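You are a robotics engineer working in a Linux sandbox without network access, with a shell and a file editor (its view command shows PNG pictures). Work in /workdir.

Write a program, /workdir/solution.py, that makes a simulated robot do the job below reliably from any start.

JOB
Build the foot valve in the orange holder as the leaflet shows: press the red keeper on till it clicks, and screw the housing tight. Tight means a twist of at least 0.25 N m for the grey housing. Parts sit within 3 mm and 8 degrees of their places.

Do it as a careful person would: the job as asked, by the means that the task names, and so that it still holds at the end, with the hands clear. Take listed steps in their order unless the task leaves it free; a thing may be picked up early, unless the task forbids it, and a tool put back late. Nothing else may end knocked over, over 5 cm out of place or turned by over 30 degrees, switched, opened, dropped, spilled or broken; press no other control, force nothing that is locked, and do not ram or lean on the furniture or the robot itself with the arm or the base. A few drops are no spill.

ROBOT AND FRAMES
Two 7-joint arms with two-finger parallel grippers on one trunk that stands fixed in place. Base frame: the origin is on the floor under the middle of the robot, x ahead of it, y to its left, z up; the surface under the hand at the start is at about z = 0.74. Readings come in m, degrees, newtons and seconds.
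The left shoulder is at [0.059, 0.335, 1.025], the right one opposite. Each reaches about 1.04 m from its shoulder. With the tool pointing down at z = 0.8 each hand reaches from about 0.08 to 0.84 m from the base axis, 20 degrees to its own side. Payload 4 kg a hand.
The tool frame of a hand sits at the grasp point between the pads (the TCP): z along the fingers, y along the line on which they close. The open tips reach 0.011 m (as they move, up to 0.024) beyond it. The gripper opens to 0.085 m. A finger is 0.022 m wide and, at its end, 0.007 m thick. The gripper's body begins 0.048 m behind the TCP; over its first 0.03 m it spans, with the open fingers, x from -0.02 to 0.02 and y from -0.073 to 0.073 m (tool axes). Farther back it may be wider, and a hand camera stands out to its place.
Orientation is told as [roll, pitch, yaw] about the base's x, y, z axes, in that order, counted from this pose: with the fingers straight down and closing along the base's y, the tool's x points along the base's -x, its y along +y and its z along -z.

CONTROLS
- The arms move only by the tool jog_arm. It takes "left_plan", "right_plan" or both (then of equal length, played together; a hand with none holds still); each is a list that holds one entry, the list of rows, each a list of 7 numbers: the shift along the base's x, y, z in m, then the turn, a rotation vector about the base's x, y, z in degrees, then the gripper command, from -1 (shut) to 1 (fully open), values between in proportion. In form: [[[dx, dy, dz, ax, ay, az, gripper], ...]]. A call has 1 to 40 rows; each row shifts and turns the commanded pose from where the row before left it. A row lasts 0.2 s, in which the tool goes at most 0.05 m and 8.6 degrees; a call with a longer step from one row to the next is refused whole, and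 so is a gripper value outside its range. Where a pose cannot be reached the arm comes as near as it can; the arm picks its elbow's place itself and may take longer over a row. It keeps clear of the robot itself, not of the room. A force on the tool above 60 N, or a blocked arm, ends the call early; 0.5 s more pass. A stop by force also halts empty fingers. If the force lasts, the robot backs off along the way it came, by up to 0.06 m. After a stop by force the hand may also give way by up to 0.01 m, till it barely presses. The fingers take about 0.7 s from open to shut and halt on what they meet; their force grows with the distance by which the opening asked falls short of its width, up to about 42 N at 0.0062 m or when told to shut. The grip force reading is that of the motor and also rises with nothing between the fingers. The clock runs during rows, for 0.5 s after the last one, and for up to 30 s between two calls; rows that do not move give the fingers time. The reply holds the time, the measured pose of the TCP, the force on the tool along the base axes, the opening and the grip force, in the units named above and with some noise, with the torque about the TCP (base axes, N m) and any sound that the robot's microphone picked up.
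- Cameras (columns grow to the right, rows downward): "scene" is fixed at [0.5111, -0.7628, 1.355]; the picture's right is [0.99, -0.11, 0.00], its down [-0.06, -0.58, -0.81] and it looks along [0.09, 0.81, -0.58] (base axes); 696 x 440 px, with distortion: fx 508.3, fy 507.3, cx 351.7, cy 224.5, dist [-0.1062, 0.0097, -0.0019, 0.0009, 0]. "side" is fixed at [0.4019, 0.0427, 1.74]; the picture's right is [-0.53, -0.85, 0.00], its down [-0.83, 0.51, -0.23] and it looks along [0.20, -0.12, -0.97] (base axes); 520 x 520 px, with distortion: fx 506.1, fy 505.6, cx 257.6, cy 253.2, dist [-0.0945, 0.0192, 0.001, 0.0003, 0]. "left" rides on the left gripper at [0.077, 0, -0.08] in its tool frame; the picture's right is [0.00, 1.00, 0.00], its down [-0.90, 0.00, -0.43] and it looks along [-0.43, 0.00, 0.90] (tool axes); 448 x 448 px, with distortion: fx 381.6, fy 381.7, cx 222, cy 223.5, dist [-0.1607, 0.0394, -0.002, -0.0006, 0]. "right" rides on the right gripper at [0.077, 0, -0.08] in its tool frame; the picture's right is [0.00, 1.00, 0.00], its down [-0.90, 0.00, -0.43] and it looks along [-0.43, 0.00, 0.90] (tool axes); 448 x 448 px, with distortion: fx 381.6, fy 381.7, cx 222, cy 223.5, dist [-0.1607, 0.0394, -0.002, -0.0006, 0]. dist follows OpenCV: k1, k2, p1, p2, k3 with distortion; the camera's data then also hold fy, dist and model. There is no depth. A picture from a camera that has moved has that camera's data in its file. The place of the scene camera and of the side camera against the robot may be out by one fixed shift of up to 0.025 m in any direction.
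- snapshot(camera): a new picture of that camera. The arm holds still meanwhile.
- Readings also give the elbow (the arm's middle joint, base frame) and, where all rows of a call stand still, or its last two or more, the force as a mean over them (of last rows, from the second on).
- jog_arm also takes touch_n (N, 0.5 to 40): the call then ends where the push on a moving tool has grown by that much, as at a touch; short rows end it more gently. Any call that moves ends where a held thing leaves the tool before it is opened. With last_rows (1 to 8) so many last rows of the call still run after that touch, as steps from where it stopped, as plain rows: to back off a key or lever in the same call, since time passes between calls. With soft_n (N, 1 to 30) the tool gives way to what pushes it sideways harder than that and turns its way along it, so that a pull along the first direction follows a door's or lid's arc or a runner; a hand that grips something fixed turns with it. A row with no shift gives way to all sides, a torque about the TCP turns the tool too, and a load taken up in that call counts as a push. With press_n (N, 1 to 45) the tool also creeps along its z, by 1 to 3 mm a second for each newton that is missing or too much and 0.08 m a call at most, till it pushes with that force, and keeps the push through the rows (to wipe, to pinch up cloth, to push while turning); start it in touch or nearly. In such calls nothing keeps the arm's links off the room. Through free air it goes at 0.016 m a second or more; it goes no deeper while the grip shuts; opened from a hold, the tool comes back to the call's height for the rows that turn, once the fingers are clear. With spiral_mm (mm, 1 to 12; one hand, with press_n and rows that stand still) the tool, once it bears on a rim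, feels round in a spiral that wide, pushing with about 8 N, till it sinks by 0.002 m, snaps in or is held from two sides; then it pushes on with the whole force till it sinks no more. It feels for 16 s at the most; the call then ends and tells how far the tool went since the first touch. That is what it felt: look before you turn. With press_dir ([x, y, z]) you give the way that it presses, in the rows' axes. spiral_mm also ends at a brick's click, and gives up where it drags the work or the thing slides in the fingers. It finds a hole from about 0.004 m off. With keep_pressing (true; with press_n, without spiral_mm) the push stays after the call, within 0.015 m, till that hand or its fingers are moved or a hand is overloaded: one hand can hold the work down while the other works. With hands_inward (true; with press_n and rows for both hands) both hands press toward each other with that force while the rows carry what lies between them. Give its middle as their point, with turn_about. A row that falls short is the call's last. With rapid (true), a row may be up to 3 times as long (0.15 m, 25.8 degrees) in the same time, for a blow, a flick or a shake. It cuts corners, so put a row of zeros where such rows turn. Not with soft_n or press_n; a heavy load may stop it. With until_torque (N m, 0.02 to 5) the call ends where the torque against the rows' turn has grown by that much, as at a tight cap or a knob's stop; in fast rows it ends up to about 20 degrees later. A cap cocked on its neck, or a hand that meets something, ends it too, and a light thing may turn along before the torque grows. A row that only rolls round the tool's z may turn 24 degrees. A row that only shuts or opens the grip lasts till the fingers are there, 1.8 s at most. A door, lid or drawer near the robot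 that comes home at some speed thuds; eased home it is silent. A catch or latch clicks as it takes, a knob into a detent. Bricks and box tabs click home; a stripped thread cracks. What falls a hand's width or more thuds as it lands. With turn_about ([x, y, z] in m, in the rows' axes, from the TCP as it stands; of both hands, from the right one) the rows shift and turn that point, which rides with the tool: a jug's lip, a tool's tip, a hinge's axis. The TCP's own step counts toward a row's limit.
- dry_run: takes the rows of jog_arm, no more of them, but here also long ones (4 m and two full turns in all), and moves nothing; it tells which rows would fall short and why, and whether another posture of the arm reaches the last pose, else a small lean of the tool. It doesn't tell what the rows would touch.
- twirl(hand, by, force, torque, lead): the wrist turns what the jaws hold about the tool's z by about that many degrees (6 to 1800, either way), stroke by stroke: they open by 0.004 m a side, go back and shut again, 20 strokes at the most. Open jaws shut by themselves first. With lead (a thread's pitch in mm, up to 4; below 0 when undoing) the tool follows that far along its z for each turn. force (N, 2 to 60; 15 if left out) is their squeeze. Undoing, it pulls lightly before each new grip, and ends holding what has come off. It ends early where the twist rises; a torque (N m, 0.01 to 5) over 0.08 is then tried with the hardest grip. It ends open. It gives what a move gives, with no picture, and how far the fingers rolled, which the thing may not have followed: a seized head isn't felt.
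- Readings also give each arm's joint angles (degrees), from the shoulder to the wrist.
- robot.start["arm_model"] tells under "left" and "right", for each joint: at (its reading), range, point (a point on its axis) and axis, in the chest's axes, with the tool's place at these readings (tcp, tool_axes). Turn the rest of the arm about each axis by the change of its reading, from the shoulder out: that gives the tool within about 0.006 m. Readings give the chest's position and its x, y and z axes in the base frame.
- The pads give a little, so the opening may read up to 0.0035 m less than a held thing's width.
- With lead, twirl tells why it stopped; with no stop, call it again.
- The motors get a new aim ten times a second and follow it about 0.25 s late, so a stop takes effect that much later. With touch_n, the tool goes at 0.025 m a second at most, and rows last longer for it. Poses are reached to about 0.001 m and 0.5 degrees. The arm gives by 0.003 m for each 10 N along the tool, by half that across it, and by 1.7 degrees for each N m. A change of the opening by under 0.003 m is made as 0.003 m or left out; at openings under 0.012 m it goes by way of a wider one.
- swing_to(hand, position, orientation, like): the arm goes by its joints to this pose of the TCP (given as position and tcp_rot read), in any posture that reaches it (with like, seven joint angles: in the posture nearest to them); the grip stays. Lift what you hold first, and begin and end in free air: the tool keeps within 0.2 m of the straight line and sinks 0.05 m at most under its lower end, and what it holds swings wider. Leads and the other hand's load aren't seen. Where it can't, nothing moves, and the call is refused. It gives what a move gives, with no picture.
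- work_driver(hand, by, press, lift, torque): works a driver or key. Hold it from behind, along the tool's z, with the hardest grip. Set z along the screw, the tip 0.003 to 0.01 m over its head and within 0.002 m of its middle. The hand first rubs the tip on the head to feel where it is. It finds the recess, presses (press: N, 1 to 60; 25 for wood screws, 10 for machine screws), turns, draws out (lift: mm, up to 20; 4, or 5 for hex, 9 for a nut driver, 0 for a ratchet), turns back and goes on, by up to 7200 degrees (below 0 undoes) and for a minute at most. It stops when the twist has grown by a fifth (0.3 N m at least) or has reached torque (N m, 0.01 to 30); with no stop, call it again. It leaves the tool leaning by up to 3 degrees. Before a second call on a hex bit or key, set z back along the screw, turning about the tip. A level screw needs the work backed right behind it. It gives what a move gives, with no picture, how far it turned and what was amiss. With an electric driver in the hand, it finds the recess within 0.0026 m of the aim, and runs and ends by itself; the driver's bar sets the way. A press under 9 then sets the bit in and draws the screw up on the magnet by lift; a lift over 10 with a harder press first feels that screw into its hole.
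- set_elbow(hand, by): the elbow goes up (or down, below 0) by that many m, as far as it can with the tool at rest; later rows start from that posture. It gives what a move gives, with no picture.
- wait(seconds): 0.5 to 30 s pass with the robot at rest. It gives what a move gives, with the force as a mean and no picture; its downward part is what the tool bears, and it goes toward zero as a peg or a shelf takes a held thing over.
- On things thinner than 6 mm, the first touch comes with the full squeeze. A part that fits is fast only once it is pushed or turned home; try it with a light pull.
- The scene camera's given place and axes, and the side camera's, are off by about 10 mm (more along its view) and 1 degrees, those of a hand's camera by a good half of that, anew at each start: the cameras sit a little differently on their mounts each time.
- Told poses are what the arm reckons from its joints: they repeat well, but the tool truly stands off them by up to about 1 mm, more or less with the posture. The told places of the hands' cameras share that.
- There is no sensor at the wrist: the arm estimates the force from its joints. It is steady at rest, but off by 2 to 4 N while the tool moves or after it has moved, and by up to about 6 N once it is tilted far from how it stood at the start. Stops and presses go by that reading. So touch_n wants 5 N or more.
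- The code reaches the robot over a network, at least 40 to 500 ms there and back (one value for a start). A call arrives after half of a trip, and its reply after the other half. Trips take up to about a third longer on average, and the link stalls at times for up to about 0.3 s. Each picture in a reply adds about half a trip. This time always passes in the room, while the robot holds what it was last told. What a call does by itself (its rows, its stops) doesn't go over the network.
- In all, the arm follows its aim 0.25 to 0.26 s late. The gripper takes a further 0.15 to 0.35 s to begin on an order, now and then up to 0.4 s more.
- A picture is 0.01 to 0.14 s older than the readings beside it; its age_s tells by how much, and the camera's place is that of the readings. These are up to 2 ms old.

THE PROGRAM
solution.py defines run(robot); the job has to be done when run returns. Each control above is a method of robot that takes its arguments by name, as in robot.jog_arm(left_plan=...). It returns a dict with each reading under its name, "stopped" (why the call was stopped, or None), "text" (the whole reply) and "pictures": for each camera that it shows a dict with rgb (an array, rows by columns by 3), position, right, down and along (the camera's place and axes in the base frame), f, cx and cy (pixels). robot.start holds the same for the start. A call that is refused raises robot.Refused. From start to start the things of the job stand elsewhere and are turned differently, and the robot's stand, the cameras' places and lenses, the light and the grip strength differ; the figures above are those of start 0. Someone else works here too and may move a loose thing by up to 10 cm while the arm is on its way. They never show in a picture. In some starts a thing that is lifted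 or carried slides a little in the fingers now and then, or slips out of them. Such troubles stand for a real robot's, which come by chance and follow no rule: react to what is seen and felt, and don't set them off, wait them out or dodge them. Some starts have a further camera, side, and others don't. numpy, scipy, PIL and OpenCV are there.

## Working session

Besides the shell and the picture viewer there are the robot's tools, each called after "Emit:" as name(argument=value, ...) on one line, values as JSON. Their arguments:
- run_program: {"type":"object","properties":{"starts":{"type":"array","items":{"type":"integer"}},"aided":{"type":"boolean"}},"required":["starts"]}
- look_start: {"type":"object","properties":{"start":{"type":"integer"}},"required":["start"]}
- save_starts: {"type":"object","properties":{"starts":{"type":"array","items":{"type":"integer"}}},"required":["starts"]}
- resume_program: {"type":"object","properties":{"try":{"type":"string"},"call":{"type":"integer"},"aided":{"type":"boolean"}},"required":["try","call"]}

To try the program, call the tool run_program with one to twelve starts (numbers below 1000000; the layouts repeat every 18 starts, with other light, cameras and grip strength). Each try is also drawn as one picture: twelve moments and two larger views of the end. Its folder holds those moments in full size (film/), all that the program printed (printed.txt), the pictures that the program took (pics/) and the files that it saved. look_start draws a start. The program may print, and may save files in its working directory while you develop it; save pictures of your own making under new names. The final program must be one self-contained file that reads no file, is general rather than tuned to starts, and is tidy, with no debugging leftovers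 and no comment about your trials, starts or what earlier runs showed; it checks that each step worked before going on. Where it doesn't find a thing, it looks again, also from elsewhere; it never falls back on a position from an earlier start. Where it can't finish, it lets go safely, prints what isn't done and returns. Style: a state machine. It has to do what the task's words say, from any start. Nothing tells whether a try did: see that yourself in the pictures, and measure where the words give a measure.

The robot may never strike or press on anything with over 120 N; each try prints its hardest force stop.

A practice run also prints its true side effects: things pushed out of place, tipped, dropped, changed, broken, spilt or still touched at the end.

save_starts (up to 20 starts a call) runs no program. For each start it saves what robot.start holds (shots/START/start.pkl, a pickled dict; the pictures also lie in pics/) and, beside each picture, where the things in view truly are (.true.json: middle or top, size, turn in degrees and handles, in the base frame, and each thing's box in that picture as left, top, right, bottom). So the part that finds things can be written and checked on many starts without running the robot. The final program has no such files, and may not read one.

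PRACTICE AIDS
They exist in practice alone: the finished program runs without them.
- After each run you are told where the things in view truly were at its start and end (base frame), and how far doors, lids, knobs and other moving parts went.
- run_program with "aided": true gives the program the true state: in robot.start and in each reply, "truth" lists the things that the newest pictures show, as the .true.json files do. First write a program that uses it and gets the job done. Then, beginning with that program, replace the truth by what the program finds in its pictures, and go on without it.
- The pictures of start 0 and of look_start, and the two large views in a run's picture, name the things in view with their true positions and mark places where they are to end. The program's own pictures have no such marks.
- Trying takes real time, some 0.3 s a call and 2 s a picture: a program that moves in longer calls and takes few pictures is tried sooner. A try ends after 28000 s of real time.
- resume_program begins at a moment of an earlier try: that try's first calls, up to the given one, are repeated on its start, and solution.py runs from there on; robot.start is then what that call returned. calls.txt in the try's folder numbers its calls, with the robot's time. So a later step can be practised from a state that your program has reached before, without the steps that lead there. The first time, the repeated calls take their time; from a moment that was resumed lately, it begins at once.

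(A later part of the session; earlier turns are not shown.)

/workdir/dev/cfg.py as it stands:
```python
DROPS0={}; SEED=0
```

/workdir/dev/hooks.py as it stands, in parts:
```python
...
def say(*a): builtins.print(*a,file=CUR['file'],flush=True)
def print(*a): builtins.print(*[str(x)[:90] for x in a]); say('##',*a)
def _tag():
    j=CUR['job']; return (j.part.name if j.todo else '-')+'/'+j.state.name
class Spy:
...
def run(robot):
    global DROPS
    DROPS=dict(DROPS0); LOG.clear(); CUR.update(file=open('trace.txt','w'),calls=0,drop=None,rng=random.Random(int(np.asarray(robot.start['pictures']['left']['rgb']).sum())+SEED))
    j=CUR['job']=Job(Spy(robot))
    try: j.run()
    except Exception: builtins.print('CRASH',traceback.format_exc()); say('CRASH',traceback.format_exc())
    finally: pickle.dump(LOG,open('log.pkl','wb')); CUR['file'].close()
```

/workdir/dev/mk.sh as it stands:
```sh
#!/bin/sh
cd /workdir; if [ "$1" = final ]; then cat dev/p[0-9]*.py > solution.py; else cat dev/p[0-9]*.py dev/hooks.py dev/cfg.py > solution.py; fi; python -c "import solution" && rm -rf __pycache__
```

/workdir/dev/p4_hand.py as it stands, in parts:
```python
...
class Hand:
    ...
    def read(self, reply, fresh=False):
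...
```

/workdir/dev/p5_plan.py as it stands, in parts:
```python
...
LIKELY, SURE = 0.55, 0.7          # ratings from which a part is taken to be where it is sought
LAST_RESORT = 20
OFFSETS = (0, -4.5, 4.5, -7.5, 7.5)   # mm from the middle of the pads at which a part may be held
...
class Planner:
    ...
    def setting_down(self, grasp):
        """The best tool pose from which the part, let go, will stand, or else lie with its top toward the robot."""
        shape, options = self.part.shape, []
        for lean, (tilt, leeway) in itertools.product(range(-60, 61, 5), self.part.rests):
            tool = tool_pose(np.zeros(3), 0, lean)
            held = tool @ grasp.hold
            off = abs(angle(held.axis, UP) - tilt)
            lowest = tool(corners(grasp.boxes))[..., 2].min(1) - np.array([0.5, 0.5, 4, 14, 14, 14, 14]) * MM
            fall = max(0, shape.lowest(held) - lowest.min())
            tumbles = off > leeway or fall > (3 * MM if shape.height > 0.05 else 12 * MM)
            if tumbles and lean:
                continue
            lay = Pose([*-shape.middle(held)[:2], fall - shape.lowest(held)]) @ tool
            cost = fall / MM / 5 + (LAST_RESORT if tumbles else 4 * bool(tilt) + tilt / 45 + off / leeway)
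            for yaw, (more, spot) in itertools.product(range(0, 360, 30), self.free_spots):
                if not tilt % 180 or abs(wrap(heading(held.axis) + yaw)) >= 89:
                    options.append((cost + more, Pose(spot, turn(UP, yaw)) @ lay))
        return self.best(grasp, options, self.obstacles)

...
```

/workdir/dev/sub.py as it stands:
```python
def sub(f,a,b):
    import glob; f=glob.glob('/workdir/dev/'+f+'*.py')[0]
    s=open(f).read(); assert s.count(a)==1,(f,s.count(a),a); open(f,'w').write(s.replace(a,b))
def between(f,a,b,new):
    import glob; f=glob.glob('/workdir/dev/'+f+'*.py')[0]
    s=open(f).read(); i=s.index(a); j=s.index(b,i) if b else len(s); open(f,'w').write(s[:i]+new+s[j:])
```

```bash
cd /workdir && python - <<'EOF'
exec(open('dev/sub.py').read())
sub('p5',"4 * bool(tilt) + tilt / 45 + off / leeway)","2 * bool(tilt) + tilt / 10 + off / leeway)")
sub('p5',"LAST_RESORT = 20","LAST_RESORT = 40")
EOF
export OMP_NUM_THREADS=1 OPENBLAS_NUM_THREADS=1; (timeout 575 python dev/mc.py 0 120 > /tmp/r1.txt 2>&1 &  timeout 575 python dev/mc.py 120 240 > /tmp/r2.txt; wait; cat /tmp/r[12].txt | sed 's/ ([0-9]*s)//g' | grep -v "OK.* 180 .*" ; grep -c "OK.* 180 " /tmp/r[12].txt;  grep -h "OK.* 180 " /tmp/r1.txt | sed 's/ ([0-9]*s)//g' | head -12 )
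```

```text
2 FAIL lay 15 disc 0 [789 116] touch NO PLAN
19 OK lay 10 flange 135 [610 -28]  l28 0>0 t135+0, r28 -40>35 t60+0, l14 0>0 fit
34 FAIL lay 1 disc 0 [582 -70] touch NO PLAN
43 OK lay 9 flange 135 [682 117]  l28 1/-11>0 t135+0, l28 30>-45 t60+0, l14 0>0 fit
59 OK lay 14 flange 135 [558 132] touch r28 -9/11>0 t145+0, r28 30>-45 t60+0, l14 0>0 fit
67 OK lay 14 flange 135 [594  80]  l21* 15>0 t132+0, l28 25>-50 t60+0, l14 0>0 fit
98 FAIL lay 6 disc 0 [725  67]  NO PLAN
99 OK lay 17 flange 135 [634   7] touch l21* 0>0 t135+0, l28 -41/11>35 t60+1, l14 0>0 fit
3 of 120
131 OK lay 8 flange 135 [717  89] touch l28 4/11>0 t140+0, l28 25>-50 t60+0, l14 0>0 fit
147 FAIL lay 1 flange 180 [ 558 -129] touch NO PLAN
211 OK lay 2 flange 135 [580 -30] touch l28 -1/-11>0 t135+0, r28 21/-11>-55 t60+2, l14 0>0 fit
220 FAIL lay 14 spring 90 [757  11] touch NO PLAN
226 FAIL lay 16 disc 0 [756 113] touch NO PLAN
227 OK lay 7 flange 135 [568 -75] touch r28 -14/-11>0 t150+0, l28 30>-45 t60+0, r14 0>0 fit
3 of 119
/tmp/r1.txt:17
/tmp/r2.txt:17
15 OK lay 16 housing 180 [551  37] touch r52 -45>35 t100+0, r52 35>-55 t0+0, l38 0>0 fit
23 OK lay 0 housing 180 [632 -77]  r52 35>-55 t90+0, r52 35>-55 t0+0, l38 0>0 fit
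27 OK lay 0 flange 180 [720  77]  l28 -10>0 t170+0, r28 -40>35 t60+0, l14 0>0 fit
31 OK lay 9 housing 180 [ 501 -315]  r52 35>-55 t90+0, r52 35>-55 t0+0, l38 0>0 fit
40 OK lay 10 strainer 180 [653 167] touch r51 25>-50 t105+0, r51 -37>45 t0+0, l41 0>0 fit
47 OK lay 1 housing 180 [ 535 -129] touch r52 45>-45 t90+0, r52 35>-55 t0+0, r38 0>0 fit
51 OK lay 6 flange 180 [627 -46]  l28 -10>0 t170+0, r28 -40>35 t60+0, l14 0>0 fit
55 OK lay 17 housing 180 [503  81]  l52 35>-55 t90+0, l52 35>-55 t0+0, l38 0>0 fit
56 OK lay 6 strainer 180 [583  47]  r51 -45>30 t105+0, r51 -42>40 t0+0, l41 0>0 fit
64 OK lay 9 strainer 180 [755  -4]  l51 -45>30 t105+0, r51 -37>45 t0+0, l41 0>0 fit
72 OK lay 17 strainer 180 [494 176]  r51 -45>30 t105+0, r51 -37>40 t5+0, l41 0>0 fit
79 OK lay 1 housing 180 [ 454 -320]  r52 45>-45 t90+0, r52 35>-55 t0+0, r38 0>0 fit
```

```bash
cd /workdir && echo "DROPS0={n:1.0 for n in ('strainer','seat','disc','flange','spring','keeper','o-ring','housing')}; SEED=0" > dev/cfg.py && python - <<'EOF'
s=open('/workdir/dev/hooks.py').read()
s=s.replace("def print(*a): builtins.print(*[str(x)[:90] for x in a]); say('##',*a)","def print(*a):\n    say('##',*a)\n    if not a[0].startswith('Setback'): builtins.print(a[0][:70])")
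s=s.replace("builtins.print('CRASH',traceback.format_exc());","builtins.print('CRASH');")
open('/workdir/dev/hooks.py','w').write(s)
EOF
dev/mk.sh
```

```text
(no output)
```

Emit:
run_program(starts=[7,8,9,10,11,12], aided=true)

```text
start 7: the program ran to its end; ended at 1897 s after 905 calls; force stops 0; side effects: none; picture: runs/029_start7/film.png
truly, at the start (base frame, m): blue strainer middle [0.595, 0.093, 0.769], turned 93.0 degrees; stemmed seat middle [0.635, -0.422, 0.764], turned 99.0 degrees; rubber disc middle [0.579, 0.186, 0.761], turned -113.0 degrees; brass flange middle [0.595, -0.139, 0.764], turned -68.0 degrees; steel spring middle [0.539, -0.324, 0.747], turned -146.0 degrees; black o-ring middle [0.608, 0.255, 0.761], turned -113.0 degrees; red keeper middle [0.636, -0.241, 0.764], turned -68.0 degrees; grey housing middle [0.479, -0.171, 0.766], turned -71.0 degrees; short bobbin strip middle [0.594, 0.22, 0.751], turned -113.0 degrees; long bobbin strip middle [0.615, -0.19, 0.751], turned -68.0 degrees; foot valve leaflet middle [0.846, 0.132, 0.873], turned -82.0 degrees
truly, at the end (base frame, m): blue strainer middle [0.518, 0.0, 0.779], turned -151.0 degrees; stemmed seat middle [0.518, 0.0, 0.826], turned 90.0 degrees; rubber disc middle [0.518, -0.001, 0.816], turned -116.0 degrees; brass flange middle [0.518, -0.001, 0.824], turned -66.0 degrees; black o-ring middle [0.518, 0.0, 0.798], turned -135.0 degrees; red keeper middle [0.518, 0.0, 0.85], turned -65.0 degrees; grey housing middle [0.518, 0.0, 0.842], turned 148.0 degrees; short bobbin strip middle [0.594, 0.22, 0.751], turned -113.0 degrees
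The foot valve is built: the keeper has clicked and the housing is tig

start 8: the program ran to its end; ended at 1151 s after 685 calls; force stops 0; side effects: fv seat on the floor; picture: runs/029_start8/film.png
truly, at the start (base frame, m): blue strainer middle [0.576, 0.031, 0.769], turned 48.0 degrees; stemmed seat middle [0.578, 0.368, 0.764], turned 45.0 degrees; rubber disc middle [0.676, 0.31, 0.761], turned -101.0 degrees; brass flange middle [0.703, 0.047, 0.764], turned -93.0 degrees; steel spring middle [0.652, -0.051, 0.746], turned 88.0 degrees; black o-ring middle [0.69, 0.384, 0.761], turned -101.0 degrees; red keeper middle [0.698, -0.062, 0.764], turned -93.0 degrees; grey housing middle [0.457, 0.082, 0.766], turned 152.0 degrees; short bobbin strip middle [0.683, 0.347, 0.751], turned -101.0 degrees; long bobbin strip middle [0.7, -0.008, 0.751], turned -93.0 degrees
truly, at the end (base frame, m): blue strainer middle [0.618, 0.15, 0.779], turned 30.0 degrees; stemmed seat middle [0.113, 0.356, 0.024], turned 92.0 degrees; rubber disc middle [0.676, 0.31, 0.761], turned -101.0 degrees; brass flange middle [0.703, 0.047, 0.764], turned -93.0 degrees; steel spring middle [0.652, -0.051, 0.746], turned 88.0 degrees; black o-ring middle [0.69, 0.384, 0.761], turned -101.0 degrees; red keeper middle [0.698, -0.062, 0.764], turned -93.0 degrees; grey housing middle [0.457, 0.082, 0.766], turned 152.0 degrees; short bobbin strip middle [0.683, 0.347, 0.751], turned -101.0 degrees
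Not done: seat, disc, flange, spring, keeper, o-ring, housing

start 9: the program ran to its end; ended at 1273 s after 789 calls; force stops 0; side effects: fv seat on the floor; picture: runs/029_start9/film.png
truly, at the start (base frame, m): blue strainer middle [0.779, -0.118, 0.769], turned -58.0 degrees; stemmed seat middle [0.742, 0.099, 0.764], turned -23.0 degrees; rubber disc middle [0.686, 0.181, 0.761], turned -92.0 degrees; brass flange middle [0.685, -0.051, 0.764], turned -93.0 degrees; steel spring middle [0.624, -0.134, 0.747], turned 41.0 degrees; black o-ring middle [0.689, 0.256, 0.761], turned -92.0 degrees; red keeper middle [0.68, -0.161, 0.764], turned -93.0 degrees; grey housing middle [0.544, -0.353, 0.766], turned -85.0 degrees; short bobbin strip middle [0.688, 0.218, 0.751], turned -92.0 degrees; long bobbin strip middle [0.682, -0.106, 0.751], turned -93.0 degrees
truly, at the end (base frame, m): blue strainer middle [0.618, 0.05, 0.779], turned 30.0 degrees; stemmed seat middle [-0.179, 0.437, 0.017], turned -108.0 degrees; rubber disc middle [0.686, 0.181, 0.761], turned -92.0 degrees; brass flange middle [0.685, -0.051, 0.764], turned -93.0 degrees; steel spring middle [0.624, -0.134, 0.747], turned 41.0 degrees; black o-ring middle [0.689, 0.256, 0.761], turned -92.0 degrees; red keeper middle [0.68, -0.161, 0.764], turned -93.0 degrees; grey housing middle [0.544, -0.353, 0.766], turned -85.0 degrees
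Not done: seat, disc, flange, spring, keeper, o-ring, housing

start 10: the program ran to its end; ended at 1497 s after 735 calls; force stops 0; side effects: none; picture: runs/029_start10/film.png
truly, at the start (base frame, m): blue strainer middle [0.584, 0.335, 0.769], turned -24.0 degrees; stemmed seat middle [0.593, 0.158, 0.764], turned 34.0 degrees; rubber disc middle [0.714, 0.125, 0.761], turned -81.0 degrees; brass flange middle [0.75, -0.101, 0.764], turned -114.0 degrees; steel spring middle [0.751, -0.001, 0.747], turned -30.0 degrees; black o-ring middle [0.702, 0.199, 0.761], turned -81.0 degrees; red keeper middle [0.706, -0.202, 0.764], turned -114.0 degrees; grey housing middle [0.539, -0.112, 0.766], turned -178.0 degrees; long bobbin strip middle [0.728, -0.152, 0.751], turned -114.0 degrees; short bobbin strip middle [0.708, 0.162, 0.751], turned -81.0 degrees; foot valve leaflet middle [0.934, 0.154, 0.873], turned -95.0 degrees
truly, at the end (base frame, m): blue strainer middle [0.618, 0.05, 0.779], turned -28.0 degrees; stemmed seat middle [0.618, 0.049, 0.826], turned 121.0 degrees; rubber disc middle [0.618, 0.05, 0.816], turned -80.0 degrees; brass flange middle [0.618, 0.05, 0.824], turned -148.0 degrees; steel spring middle [0.618, 0.05, 0.836], turned -29.0 degrees; black o-ring middle [0.618, 0.05, 0.798], turned -84.0 degrees; red keeper middle [0.618, 0.049, 0.85], turned -90.0 degrees; grey housing middle [0.618, 0.05, 0.842], turned 63.0 degrees
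The foot valve is built: the keeper has clicked and the housing is tig

start 11: the program ran to its end; ended at 1514 s after 1007 calls; force stops 0; side effects: none; picture: runs/029_start11/film.png
truly, at the start (base frame, m): blue strainer middle [0.635, 0.331, 0.769], turned -128.0 degrees; stemmed seat middle [0.621, -0.327, 0.764], turned 116.0 degrees; rubber disc middle [0.539, 0.236, 0.761], turned -58.0 degrees; brass flange middle [0.561, -0.115, 0.764], turned -77.0 degrees; steel spring middle [0.605, 0.215, 0.747], turned 19.0 degrees; black o-ring middle [0.499, 0.299, 0.761], turned -58.0 degrees; red keeper middle [0.587, -0.222, 0.764], turned -77.0 degrees; grey housing middle [0.43, -0.134, 0.766], turned 79.0 degrees; short bobbin strip middle [0.519, 0.268, 0.751], turned -58.0 degrees; long bobbin strip middle [0.574, -0.169, 0.751], turned -77.0 degrees; foot valve leaflet middle [0.843, -0.029, 0.873], turned -89.0 degrees
truly, at the end (base frame, m): blue strainer middle [0.568, 0.05, 0.779], turned -150.0 degrees; stemmed seat middle [0.568, 0.05, 0.826], turned 121.0 degrees; rubber disc middle [0.568, 0.05, 0.816], turned -55.0 degrees; brass flange middle [0.568, 0.05, 0.824], turned -80.0 degrees; steel spring middle [0.567, 0.05, 0.836], turned 6.0 degrees; black o-ring middle [0.569, 0.05, 0.798], turned -60.0 degrees; red keeper middle [0.568, 0.05, 0.85], turned -73.0 degrees; grey housing middle [0.18, 0.067, 0.072], turned 12.0 degrees; short bobbin strip middle [0.519, 0.268, 0.751], turned -57.0 degrees
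Not done: housing

start 12: the program ran to its end; ended at 1285 s after 781 calls; force stops 0; side effects: none; picture: runs/029_start12/film.png
truly, at the start (base frame, m): blue strainer middle [0.432, 0.057, 0.769], turned 11.0 degrees; stemmed seat middle [0.526, 0.181, 0.764], turned -21.0 degrees; rubber disc middle [0.654, 0.226, 0.761], turned -97.0 degrees; brass flange middle [0.645, -0.128, 0.764], turned -103.0 degrees; steel spring middle [0.709, -0.048, 0.747], turned 111.0 degrees; black o-ring middle [0.663, 0.3, 0.761], turned -97.0 degrees; red keeper middle [0.622, -0.235, 0.764], turned -103.0 degrees; grey housing middle [0.697, -0.35, 0.766], turned 177.0 degrees; long bobbin strip middle [0.633, -0.181, 0.751], turned -103.0 degrees; short bobbin strip middle [0.658, 0.263, 0.751], turned -97.0 degrees
truly, at the end (base frame, m): blue strainer middle [0.568, 0.05, 0.779], turned 31.0 degrees; stemmed seat middle [0.568, 0.05, 0.826], turned -25.0 degrees; rubber disc middle [0.568, 0.05, 0.816], turned -114.0 degrees; brass flange middle [0.568, 0.05, 0.824], turned -109.0 degrees; steel spring middle [0.569, 0.05, 0.836], turned 125.0 degrees; black o-ring middle [0.569, 0.051, 0.798], turned 153.0 degrees; red keeper middle [0.568, 0.05, 0.85], turned -112.0 degrees; grey housing middle [0.568, 0.05, 0.842], turned -75.0 degrees
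The foot valve is built: the keeper has clicked and the housing is tig
```

```bash
cd /workdir; python dev/sum.py '029*'
```

```text
029_start10 t 1489 | stra: SV CAL TS L P (l40.6 0/0 φ0) I FD <slipped from fingers> v | seat: L P (l6 0/0 φ0) I FD <slipped from fingers> L none P (l6 0/0 φ0) I v | flan: L P (r13.8 -5/0 φ5) I FD <slipped from fingers> L [e5 t0/21] [e5 t0/21] [e5 t0/21] P (r13.8 -5/0 φ5) <fingers met something on way to it> L [e2 t23/21] P (l13.8 -22/0 φ0) I v | spri: L P (r12 -15/0 φ15) I FD <slipped from fingers> L [e2 t90/90] [e2 t90/90] [e2 t90/90] P (r12 20/0 φ70) I FD <slipped from fingers> v <is not fast in its place> L none none <is not where seemed to be> L SV TS L none none <is not where seemed to be> L SV TS L [e1 t90/90] P (r12 -45/0 φ45) I I v | keep: L P (r17.8 0/0 φ0) I FD <slipped from fingers> v C | o-ri: L P (l49.6 0/0 φ0) FD <slipped from fingers> L P (l49.6 0/0 φ0) I v <is not fast in its place> L [e1 t12/13] P (l49.6 -41/0 φ30) <is not between fingers> v | hous: L [e0 t90/90] P (l52.2 35/0 φ55) FD <slipped from fingers> L [e1 t90/90] [e1 t90/90] [e1 t90/90] P (l52.2 35/0 φ55) I SD L P (l38 0/0 φ0) I FD <slipped from fingers> L none [e2 t11/13] [e1 t13/13] P (l38 -12/0 φ0) I SC v
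029_start11 t 1507 | seat: L P (r6 0/0 φ0) <slipped from fingers> L P (r6 0/0 φ0) I v | flan: L P (l13.8 0/0 φ0) I FD <slipped from fingers> v | keep: L P (r17.8 0/0 φ0) I FD <slipped from fingers> v <is not fast in its place> L [e2 t180/180] [e2 t180/180] [e2 t180/180] P (l17.8 -45/0 φ135) I SD FD <slipped from fingers> L [e1 t180/180] [e1 t180/180] [e1 t180/180] P (l17.8 -45/0 φ135) I SD L [e0 t90/90] P (l17.8 -10/0 φ80) I v C | o-ri: L P (l49.6 0/0 φ0) FD <slipped from fingers> L P (l49.6 0/0 φ0) I v | hous: L [e0 t90/90] P (l52.2 35/0 φ55) I SD FD <slipped from fingers> L [e1 t90/90] P (l52.2 35/0 φ55) I SD FD <slipped from fingers> L none none <is not where seemed to be> L SV TS <is not found> L SV TS <is not found> L SV TS <is not found> L SV <slipped from fingers> L SV TS <is not found> L SV TS <is not found> L SV TS <is not found> L SV TS <is not found> L SV TS <is not found> L SV TS <is not found> L SV TS <is
029_start12 t 1278 | seat: L P (l6 0/0 φ0) FD <slipped from fingers> L P (l6 0/0 φ0) I v | disc: L P (l32 0/0 φ0) I FD <slipped from fingers> v <is not fast in its place> L P (l32 0/0 φ0) I v | flan: L P (r13.8 0/0 φ0) I FD <slipped from fingers> L P (r13.8 0/0 φ0) I v | spri: L P (r12 5/0 φ5) I FD <slipped from fingers> L P (r12 0/0 φ0) I v | keep: L P (r17.8 0/0 φ0) I FD <slipped from fingers> L P (r17.8 0/0 φ0) I v C | o-ri: L P (l49.6 0/0 φ0) I FD <slipped from fingers> L [e1 t21/22] [e1 t21/22] [e1 t21/22] P (l6.6 -6/0 φ15) <fingers met something on way to it> L [e0 t20/21] P (l6.6 -7/9 φ10) <fingers met something on way to it> L [e1 t19/20] P (l6.6 0/16 φ10) <fingers met something on way to it> L [e0 t20/20] P (l6.6 0/0 φ20) <fingers met something on way to it> L [e1 t21/20] P (l6.6 -4/20 φ10) <fingers met something on way to it | hous: L [e1 t90/90]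 P (r52.2 25/-15 φ65) I SD FD <slipped from fingers> L P (l38 0/0 φ0) I SC v
029_start7 t 1889 | stra: SV CAL TS L P (l40.6 0/0 φ0) I FD <slipped from fingers> v <is not fast in its place> L none none <is not where seemed to be> L SV TS L [e0 t82/82] P (r51 -37/0 φ45) I SD L P (l40.6 0/0 φ0) I I <slipped from fingers> v <is not fast in its place> L none [e3 t82/82] [e0 t82/82] P (r51 22/0 φ60) <slipped from fingers> L [e2 t82/82] [e0 t82/82] [e2 t82/82] P (r51 22/0 φ60) I SD FD <slipped from fingers> L [e1 t83/8 | seat: L P (r6 0/0 φ0) FD <slipped from fingers> L P (r6 0/0 φ0) I v | disc: L P (l32 0/0 φ0) I FD <slipped from fingers> L P (l32 0/0 φ0) I v | flan: L P (r13.8 0/0 φ0) FD <slipped from fingers> L P (r13.8 0/0 φ0) I FD <slipped from fingers> v | spri: L P (r12 0/0 φ0) I FD <slipped from fingers> L [e1 t8/180] P (r12 0/0 φ0) I FD <slipped from fingers> L [e1 t90/90] P (l12 0/0 φ90) I v | keep: L P (r17.8 0/0 φ0) I FD <slipped from fingers> L P (r17.8 0/0 φ0) I v C | o-ri: L P (l49.6 0/0 φ0) I FD <slipped from fingers> L [e1 t20/21] [e1 t20/21] [e1 t20/21] P (l49.6 -5/0 φ15) I v | hous: L [e1 t90/90] P (r52.2 35/0 φ55) I SD FD <slipped from fingers> L [e1 t90/90] P (r52.2 35/0 φ55) I SD FD <slipped from fingers> L [e0 t102/103] [e1 t102/103] [e0 t103/103] P (r52.2 38/0 φ65) I SD <slipped from fingers> L [e1 t90/90] [e1 t90/90] [e1 t90/90] P (l52.2 35/0 φ55) I SD L P (r38 0/0 φ0) I SC v
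029_start8 t 1136 | stra: SV CAL TS L P (l40.6 0/0 φ0) FD <slipped from fingers> L P (l40.6 0/0 φ0) I v | seat: L P (l6 0/0 φ0) I FD <slipped from fingers> v <is not fast in its place> L none none <is not where seemed to be> L SV TS <is not found> L SV TS <is not found> L SV TS <is not found> L SV TS <is not found> L SV TS <is not found> L SV TS <is not found> L SV TS <is not found> L SV TS <is not found> L SV TS <is not found> L SV TS <is not found> L SV TS <is not found> L SV TS <is not found> L SV TS <is not found> L 
029_start9 t 1254 | stra: SV CAL TS L P (r40.6 -10/0 φ10) I FD <slipped from fingers> v <is not fast in its place> L [e1 t25/25] P (l40.6 4/0 φ20) I I I I I I I I I SD L P (l40.6 0/0 φ0) I v | seat: L P (l6 -5/0 φ5) FD <slipped from fingers> L P (l6 -5/0 φ5) I FD <slipped from fingers> L none none <is not where seemed to be> L SV TS <is not found> L SV TS <is not found> L SV TS <is not found> L SV TS <is not found> L SV TS <is not found> L SV TS <is not found> L SV TS <is not found> L SV TS <is not found> L SV TS <is not found> L SV TS <is not found> L SV TS <is not found> L SV TS <is not found> L SV TS <i
```

```bash
cd /workdir && grep -B3 -A6 "FORCED" runs/029_start8/trace.txt | tail -12 | cut -c1-170; echo; grep -B3 -A5 "FORCED" runs/029_start9/trace.txt | tail -10 | cut -c1-170; echo; sed -n '/housing\/LOCATE/,$p' runs/029_start11/trace.txt | head -42 | cut -c1-170; grep -B2 -A2 "left the tool" runs/029_start11/trace.txt | tail -5 | cut -c1-200;  sed -n '/strainer\/LOCATE/,/seat\/LOCATE/p' runs/029_start9/trace.txt | sed -n '12,50p' | cut -c1-150
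```

```text
    plan left w 40.6  open 59 [182.7   0.    0. ] phi 0
--
    in-hand #32 0.85 [-0.1  0.  -0.1] [-0.1 -0.1 -0. ] err [-0.2 -0.6 -0.3] tilt 0/0
    refine #32 strainer 1.54 moved [-0.5 -0.  -0. ] at [ 0.  -0.4 -0. ] tilt 0.0 err [ 0.  -0.5 -0.3] tilt 0/0
    heard thud
    FORCED DROP at [616.9 149.9 872.4]
## Setback with the seat: it slipped from the fingers
seat/RECOVER call 133 t 250 cpu 44
seat/INSPECT call 135 t 252 cpu 44
    refine #34 seat 0.47 moved [ 0.1 -0.1 -1.2] at [ 0.7  0.1 54.8] tilt 1.4 err [ 505.6 -206.5  804.6] tilt 1/0
    refine #36 seat 0.46 moved [-0.1 -0.4 -0.2] at [-0.5 -0.5 55.8] tilt 2.3 err [ 505.4 -206.9  805.7] tilt 2/0
## Setback with the seat: it is not fast in its place

--
    in-hand #53 0.89 [ 0.2 -0.2  0.1] [ 0.1 -0.1  0.2] err [-0.6  0.3  0. ] tilt 0/0
seat/INSERT call 248 t 400 cpu 79
    heard thud
    FORCED DROP at [588.7  58.6 879. ]
## Setback with the seat: it slipped from the fingers
seat/RECOVER call 251 t 404 cpu 79
seat/LOCATE call 251 t 404 cpu 79
    find #55 seat None true [-179.  437.   17.] 90
    find #57 seat None true [-179.  437.   17.] 90

housing/LOCATE call 442 t 736 cpu 97
    find #100 housing ('1.10', [430.0, -134.0, 766.0], 90) err [0.2 0.2 0.1] tilt 90/90
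housing/PICK call 448 t 742 cpu 99
    plan left w 52.2  open 70 [259.  35.   0.] phi 55
    sink False went 42.0 of 42.5 side [-0.5 -0.3]  F [-0.8 -1.   2.3]
    closed 51.1 force 19.3 calls 1
    in-hand #102 1.01 [ 0.5 -0.1  0.4] [0.  0.1 0.1] err [0.1 0.2 0.6] tilt 90/90
housing/INSERT call 458 t 766 cpu 105
housing/SET_DOWN call 458 t 766 cpu 105
    FORCED DROP at [413.9 -33.9 836.5]
## Setback with the housing: it slipped from the fingers
housing/RECOVER call 461 t 771 cpu 106
housing/LOCATE call 463 t 774 cpu 106
    find #104 housing ('1.11', [421.0, -13.0, 766.0], 90) err [ 0.2 -0.1 -0.9] tilt 90/90
housing/PICK call 469 t 779 cpu 118
    plan left w 52.2  open 70 [254.6  35.    0. ] phi 55
    sink False went 42.3 of 42.5 side [-0.1 -0.5]  F [-1.8 -0.3  1.5]
    closed 51.4 force 19.3 calls 1
    in-hand #106 0.98 [ 0.3 -0.1  0.3] [ 0.   0.1 -0. ] err [ 0.5  0.  -0.1] tilt 90/90
housing/INSERT call 479 t 813 cpu 124
housing/SET_DOWN call 479 t 813 cpu 124
    in-hand #107 1.29 [ 0. -0.  0.] [ 0. -0.  0.] err [0.2 0.6 0.2] tilt 0/0
    FORCED DROP at [404.8  29.9 787.8]
## Setback with the housing: it slipped from the fingers
housing/RECOVER call 484 t 821 cpu 124
housing/LOCATE call 486 t 825 cpu 124
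    find #109 housing None true [463. -28. 891.] 55
    find #111 housing None true [292. -10. 971.] 55
## Setback with the housing: it is not where it seemed to be
housing/RECOVER call 498 t 842 cpu 127
housing/LOCATE call 498 t 842 cpu 127
housing/SURVEY call 498 t 842 cpu 127
housing/TAKE_STOCK call 524 t 873 cpu 128
    find #119 housing None 
## Setback with the housing: it is not found
housing/RECOVER call 524 t 873 cpu 132
housing/LOCATE call 524 t 873 cpu 132
housing/SURVEY call 524 t 873 cpu 132
housing/TAKE_STOCK call 552 t 909 cpu 132
    find #127 housing None 
## Setback with the housing: it is not found
housing/RECOVER call 552 t 909 cpu 136
housing/SURVEY call 580 t 947 cpu 141
    heard thud
    stop: stopped in row 10 (left hand): the held thing left the tool; the commanded pose is now the measured one @ [410.2  39.6 970.1]
## Setback with the housing: it slipped from the fingers
housing/RECOVER call 593 t 969 cpu 141
## Setback with the strainer: it slipped from the fingers
strainer/RECOVER call 83 t 151 cpu 29
strainer/INSPECT call 85 t 154 cpu 29
    refine #24 strainer 0.64 moved [ 0.6 -0.1  0.2] at [ 1.4 -0.4 10.3] tilt 1.6 err [-8.2  4.9  5. ] tilt 2/25
    refine #26 strainer 0.69 moved [-1.4 -0.4  1.3] at [-1.4 -0.4 11.3] tilt 0.2 err [-10.3   4.6   6. ] tilt 0/25
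## Setback with the strainer: it is not fast in its place
strainer/RECOVER call 97 t 164 cpu 30
strainer/LOCATE call 97 t 164 cpu 30
    find #28 strainer ('1.76', [628.0, 45.0, 784.0], 25) err [ 1.1  0.  -0.3] tilt 25/25
strainer/PICK call 103 t 168 cpu 48
    plan left w 40.6  open 59 [152.2   4.5   0. ] phi 20
    sink False went 20.7 of 20.8 side [1.1 0.7]  F [-0.2 -0.5 -0.3]
    closed 41.2 force 20.3 calls 1
    in-hand #30 1.54 [-0.1 -0.  -1.8] [ 0.1 -0.4 -0.1] err [0.5 0.3 1.1] tilt 25/23
strainer/INSERT call 115 t 209 cpu 50
    in-hand #31 1.67 [-0.3  0.1  0.8] [-0.1  0.4 -1.1] err [-0.7 -0.4 -0.1] tilt 1/2
    refine #31 holder 1.45 moved [-0.2  0.2  0. ] at [-0.2  0.2  0. ] tilt 0.0 
    sink True went 6.4 of 9.0 side [-0.4 -0.2] bottom 8.6 F [-0.7  0.5  1.1]
strainer/INSERT call 122 t 221 cpu 50
    in-hand #32 1.64 [ 0.4 -0.1  0.1] [-0.2 -1.7 -0.9] err [-0.3 -0.6  0.6] tilt 2/1
    refine #32 holder 1.45 moved [-0.3  0.3  0. ] at [-0.3  0.3  0. ] tilt 0.0 
    sink False went 5.6 of 9.0 side [ 0.7 -0.5] bottom 9.5 F [-1.4  1.5  6.4]
    sink True went -3.3 of 9.0 side [ 0.4 -0.7] bottom 9.4 F [0.1 0.4 2. ]
strainer/INSERT call 130 t 232 cpu 51
    in-hand #33 1.65 [ 0.1 -0.   0.1] [-0.1 -0.6 -0.5] err [-0.9 -0.1  0.1] tilt 0/4
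    refine #33 holder 1.44 moved [-0.2  0.3  0. ] at [-0.2  0.3  0. ] tilt 0.0 
    sink True went 4.6 of 9.0 side [0.1 0.2] bottom 10.3 F [ 0.5 -0.1  0.4]
strainer/INSERT call 137 t 241 cpu 51
    in-hand #34 1.69 [-0.2 -0.1 -0.1] [-0.   0.3 -0. ] err [-1.2 -1.   0. ] tilt 0/4
    refine #34 holder 1.45 moved [-0.3 -0.   0. ] at [-0.3 -0.   0. ] tilt 0.0 
    sink False went 6.2 of 9.0 side [ 0.2 -0.7] bottom 8.7 F [-0.4 -0.5  2.8]
    sink True went -2.5 of 9.0 side [-0.  -1.1] bottom 8.4 F [-0.3 -1.  -0.6]
strainer/INSERT call 145 t 252 cpu 52
    in-hand #35 1.65 [0.2 0.  0.1] [ 0.  -0.5  0.1] err [-1.7 -0.7  0.3] tilt 0/5
    refine #35 holder 1.45 moved [-0.2  0.2  0. ] at [-0.2  0.2  0. ] tilt 0.0 
    sink True went 5.3 of 9.0 side [-0.   0.1] bottom 9.7 F [ 2.9 -0.7  1.4]
strainer/INSERT call 152 t 262 cpu 52
    in-hand #36 1.66 [-0.1 -0.  -0. ] [0.  0.1 0. ] err [-1.7 -0.1 -0.1] tilt 0/5
    refine #36 holder 1.45 moved [-0.3  0.3  0. ] at [-0.3  0.3  0. ] tilt 0.0 
```

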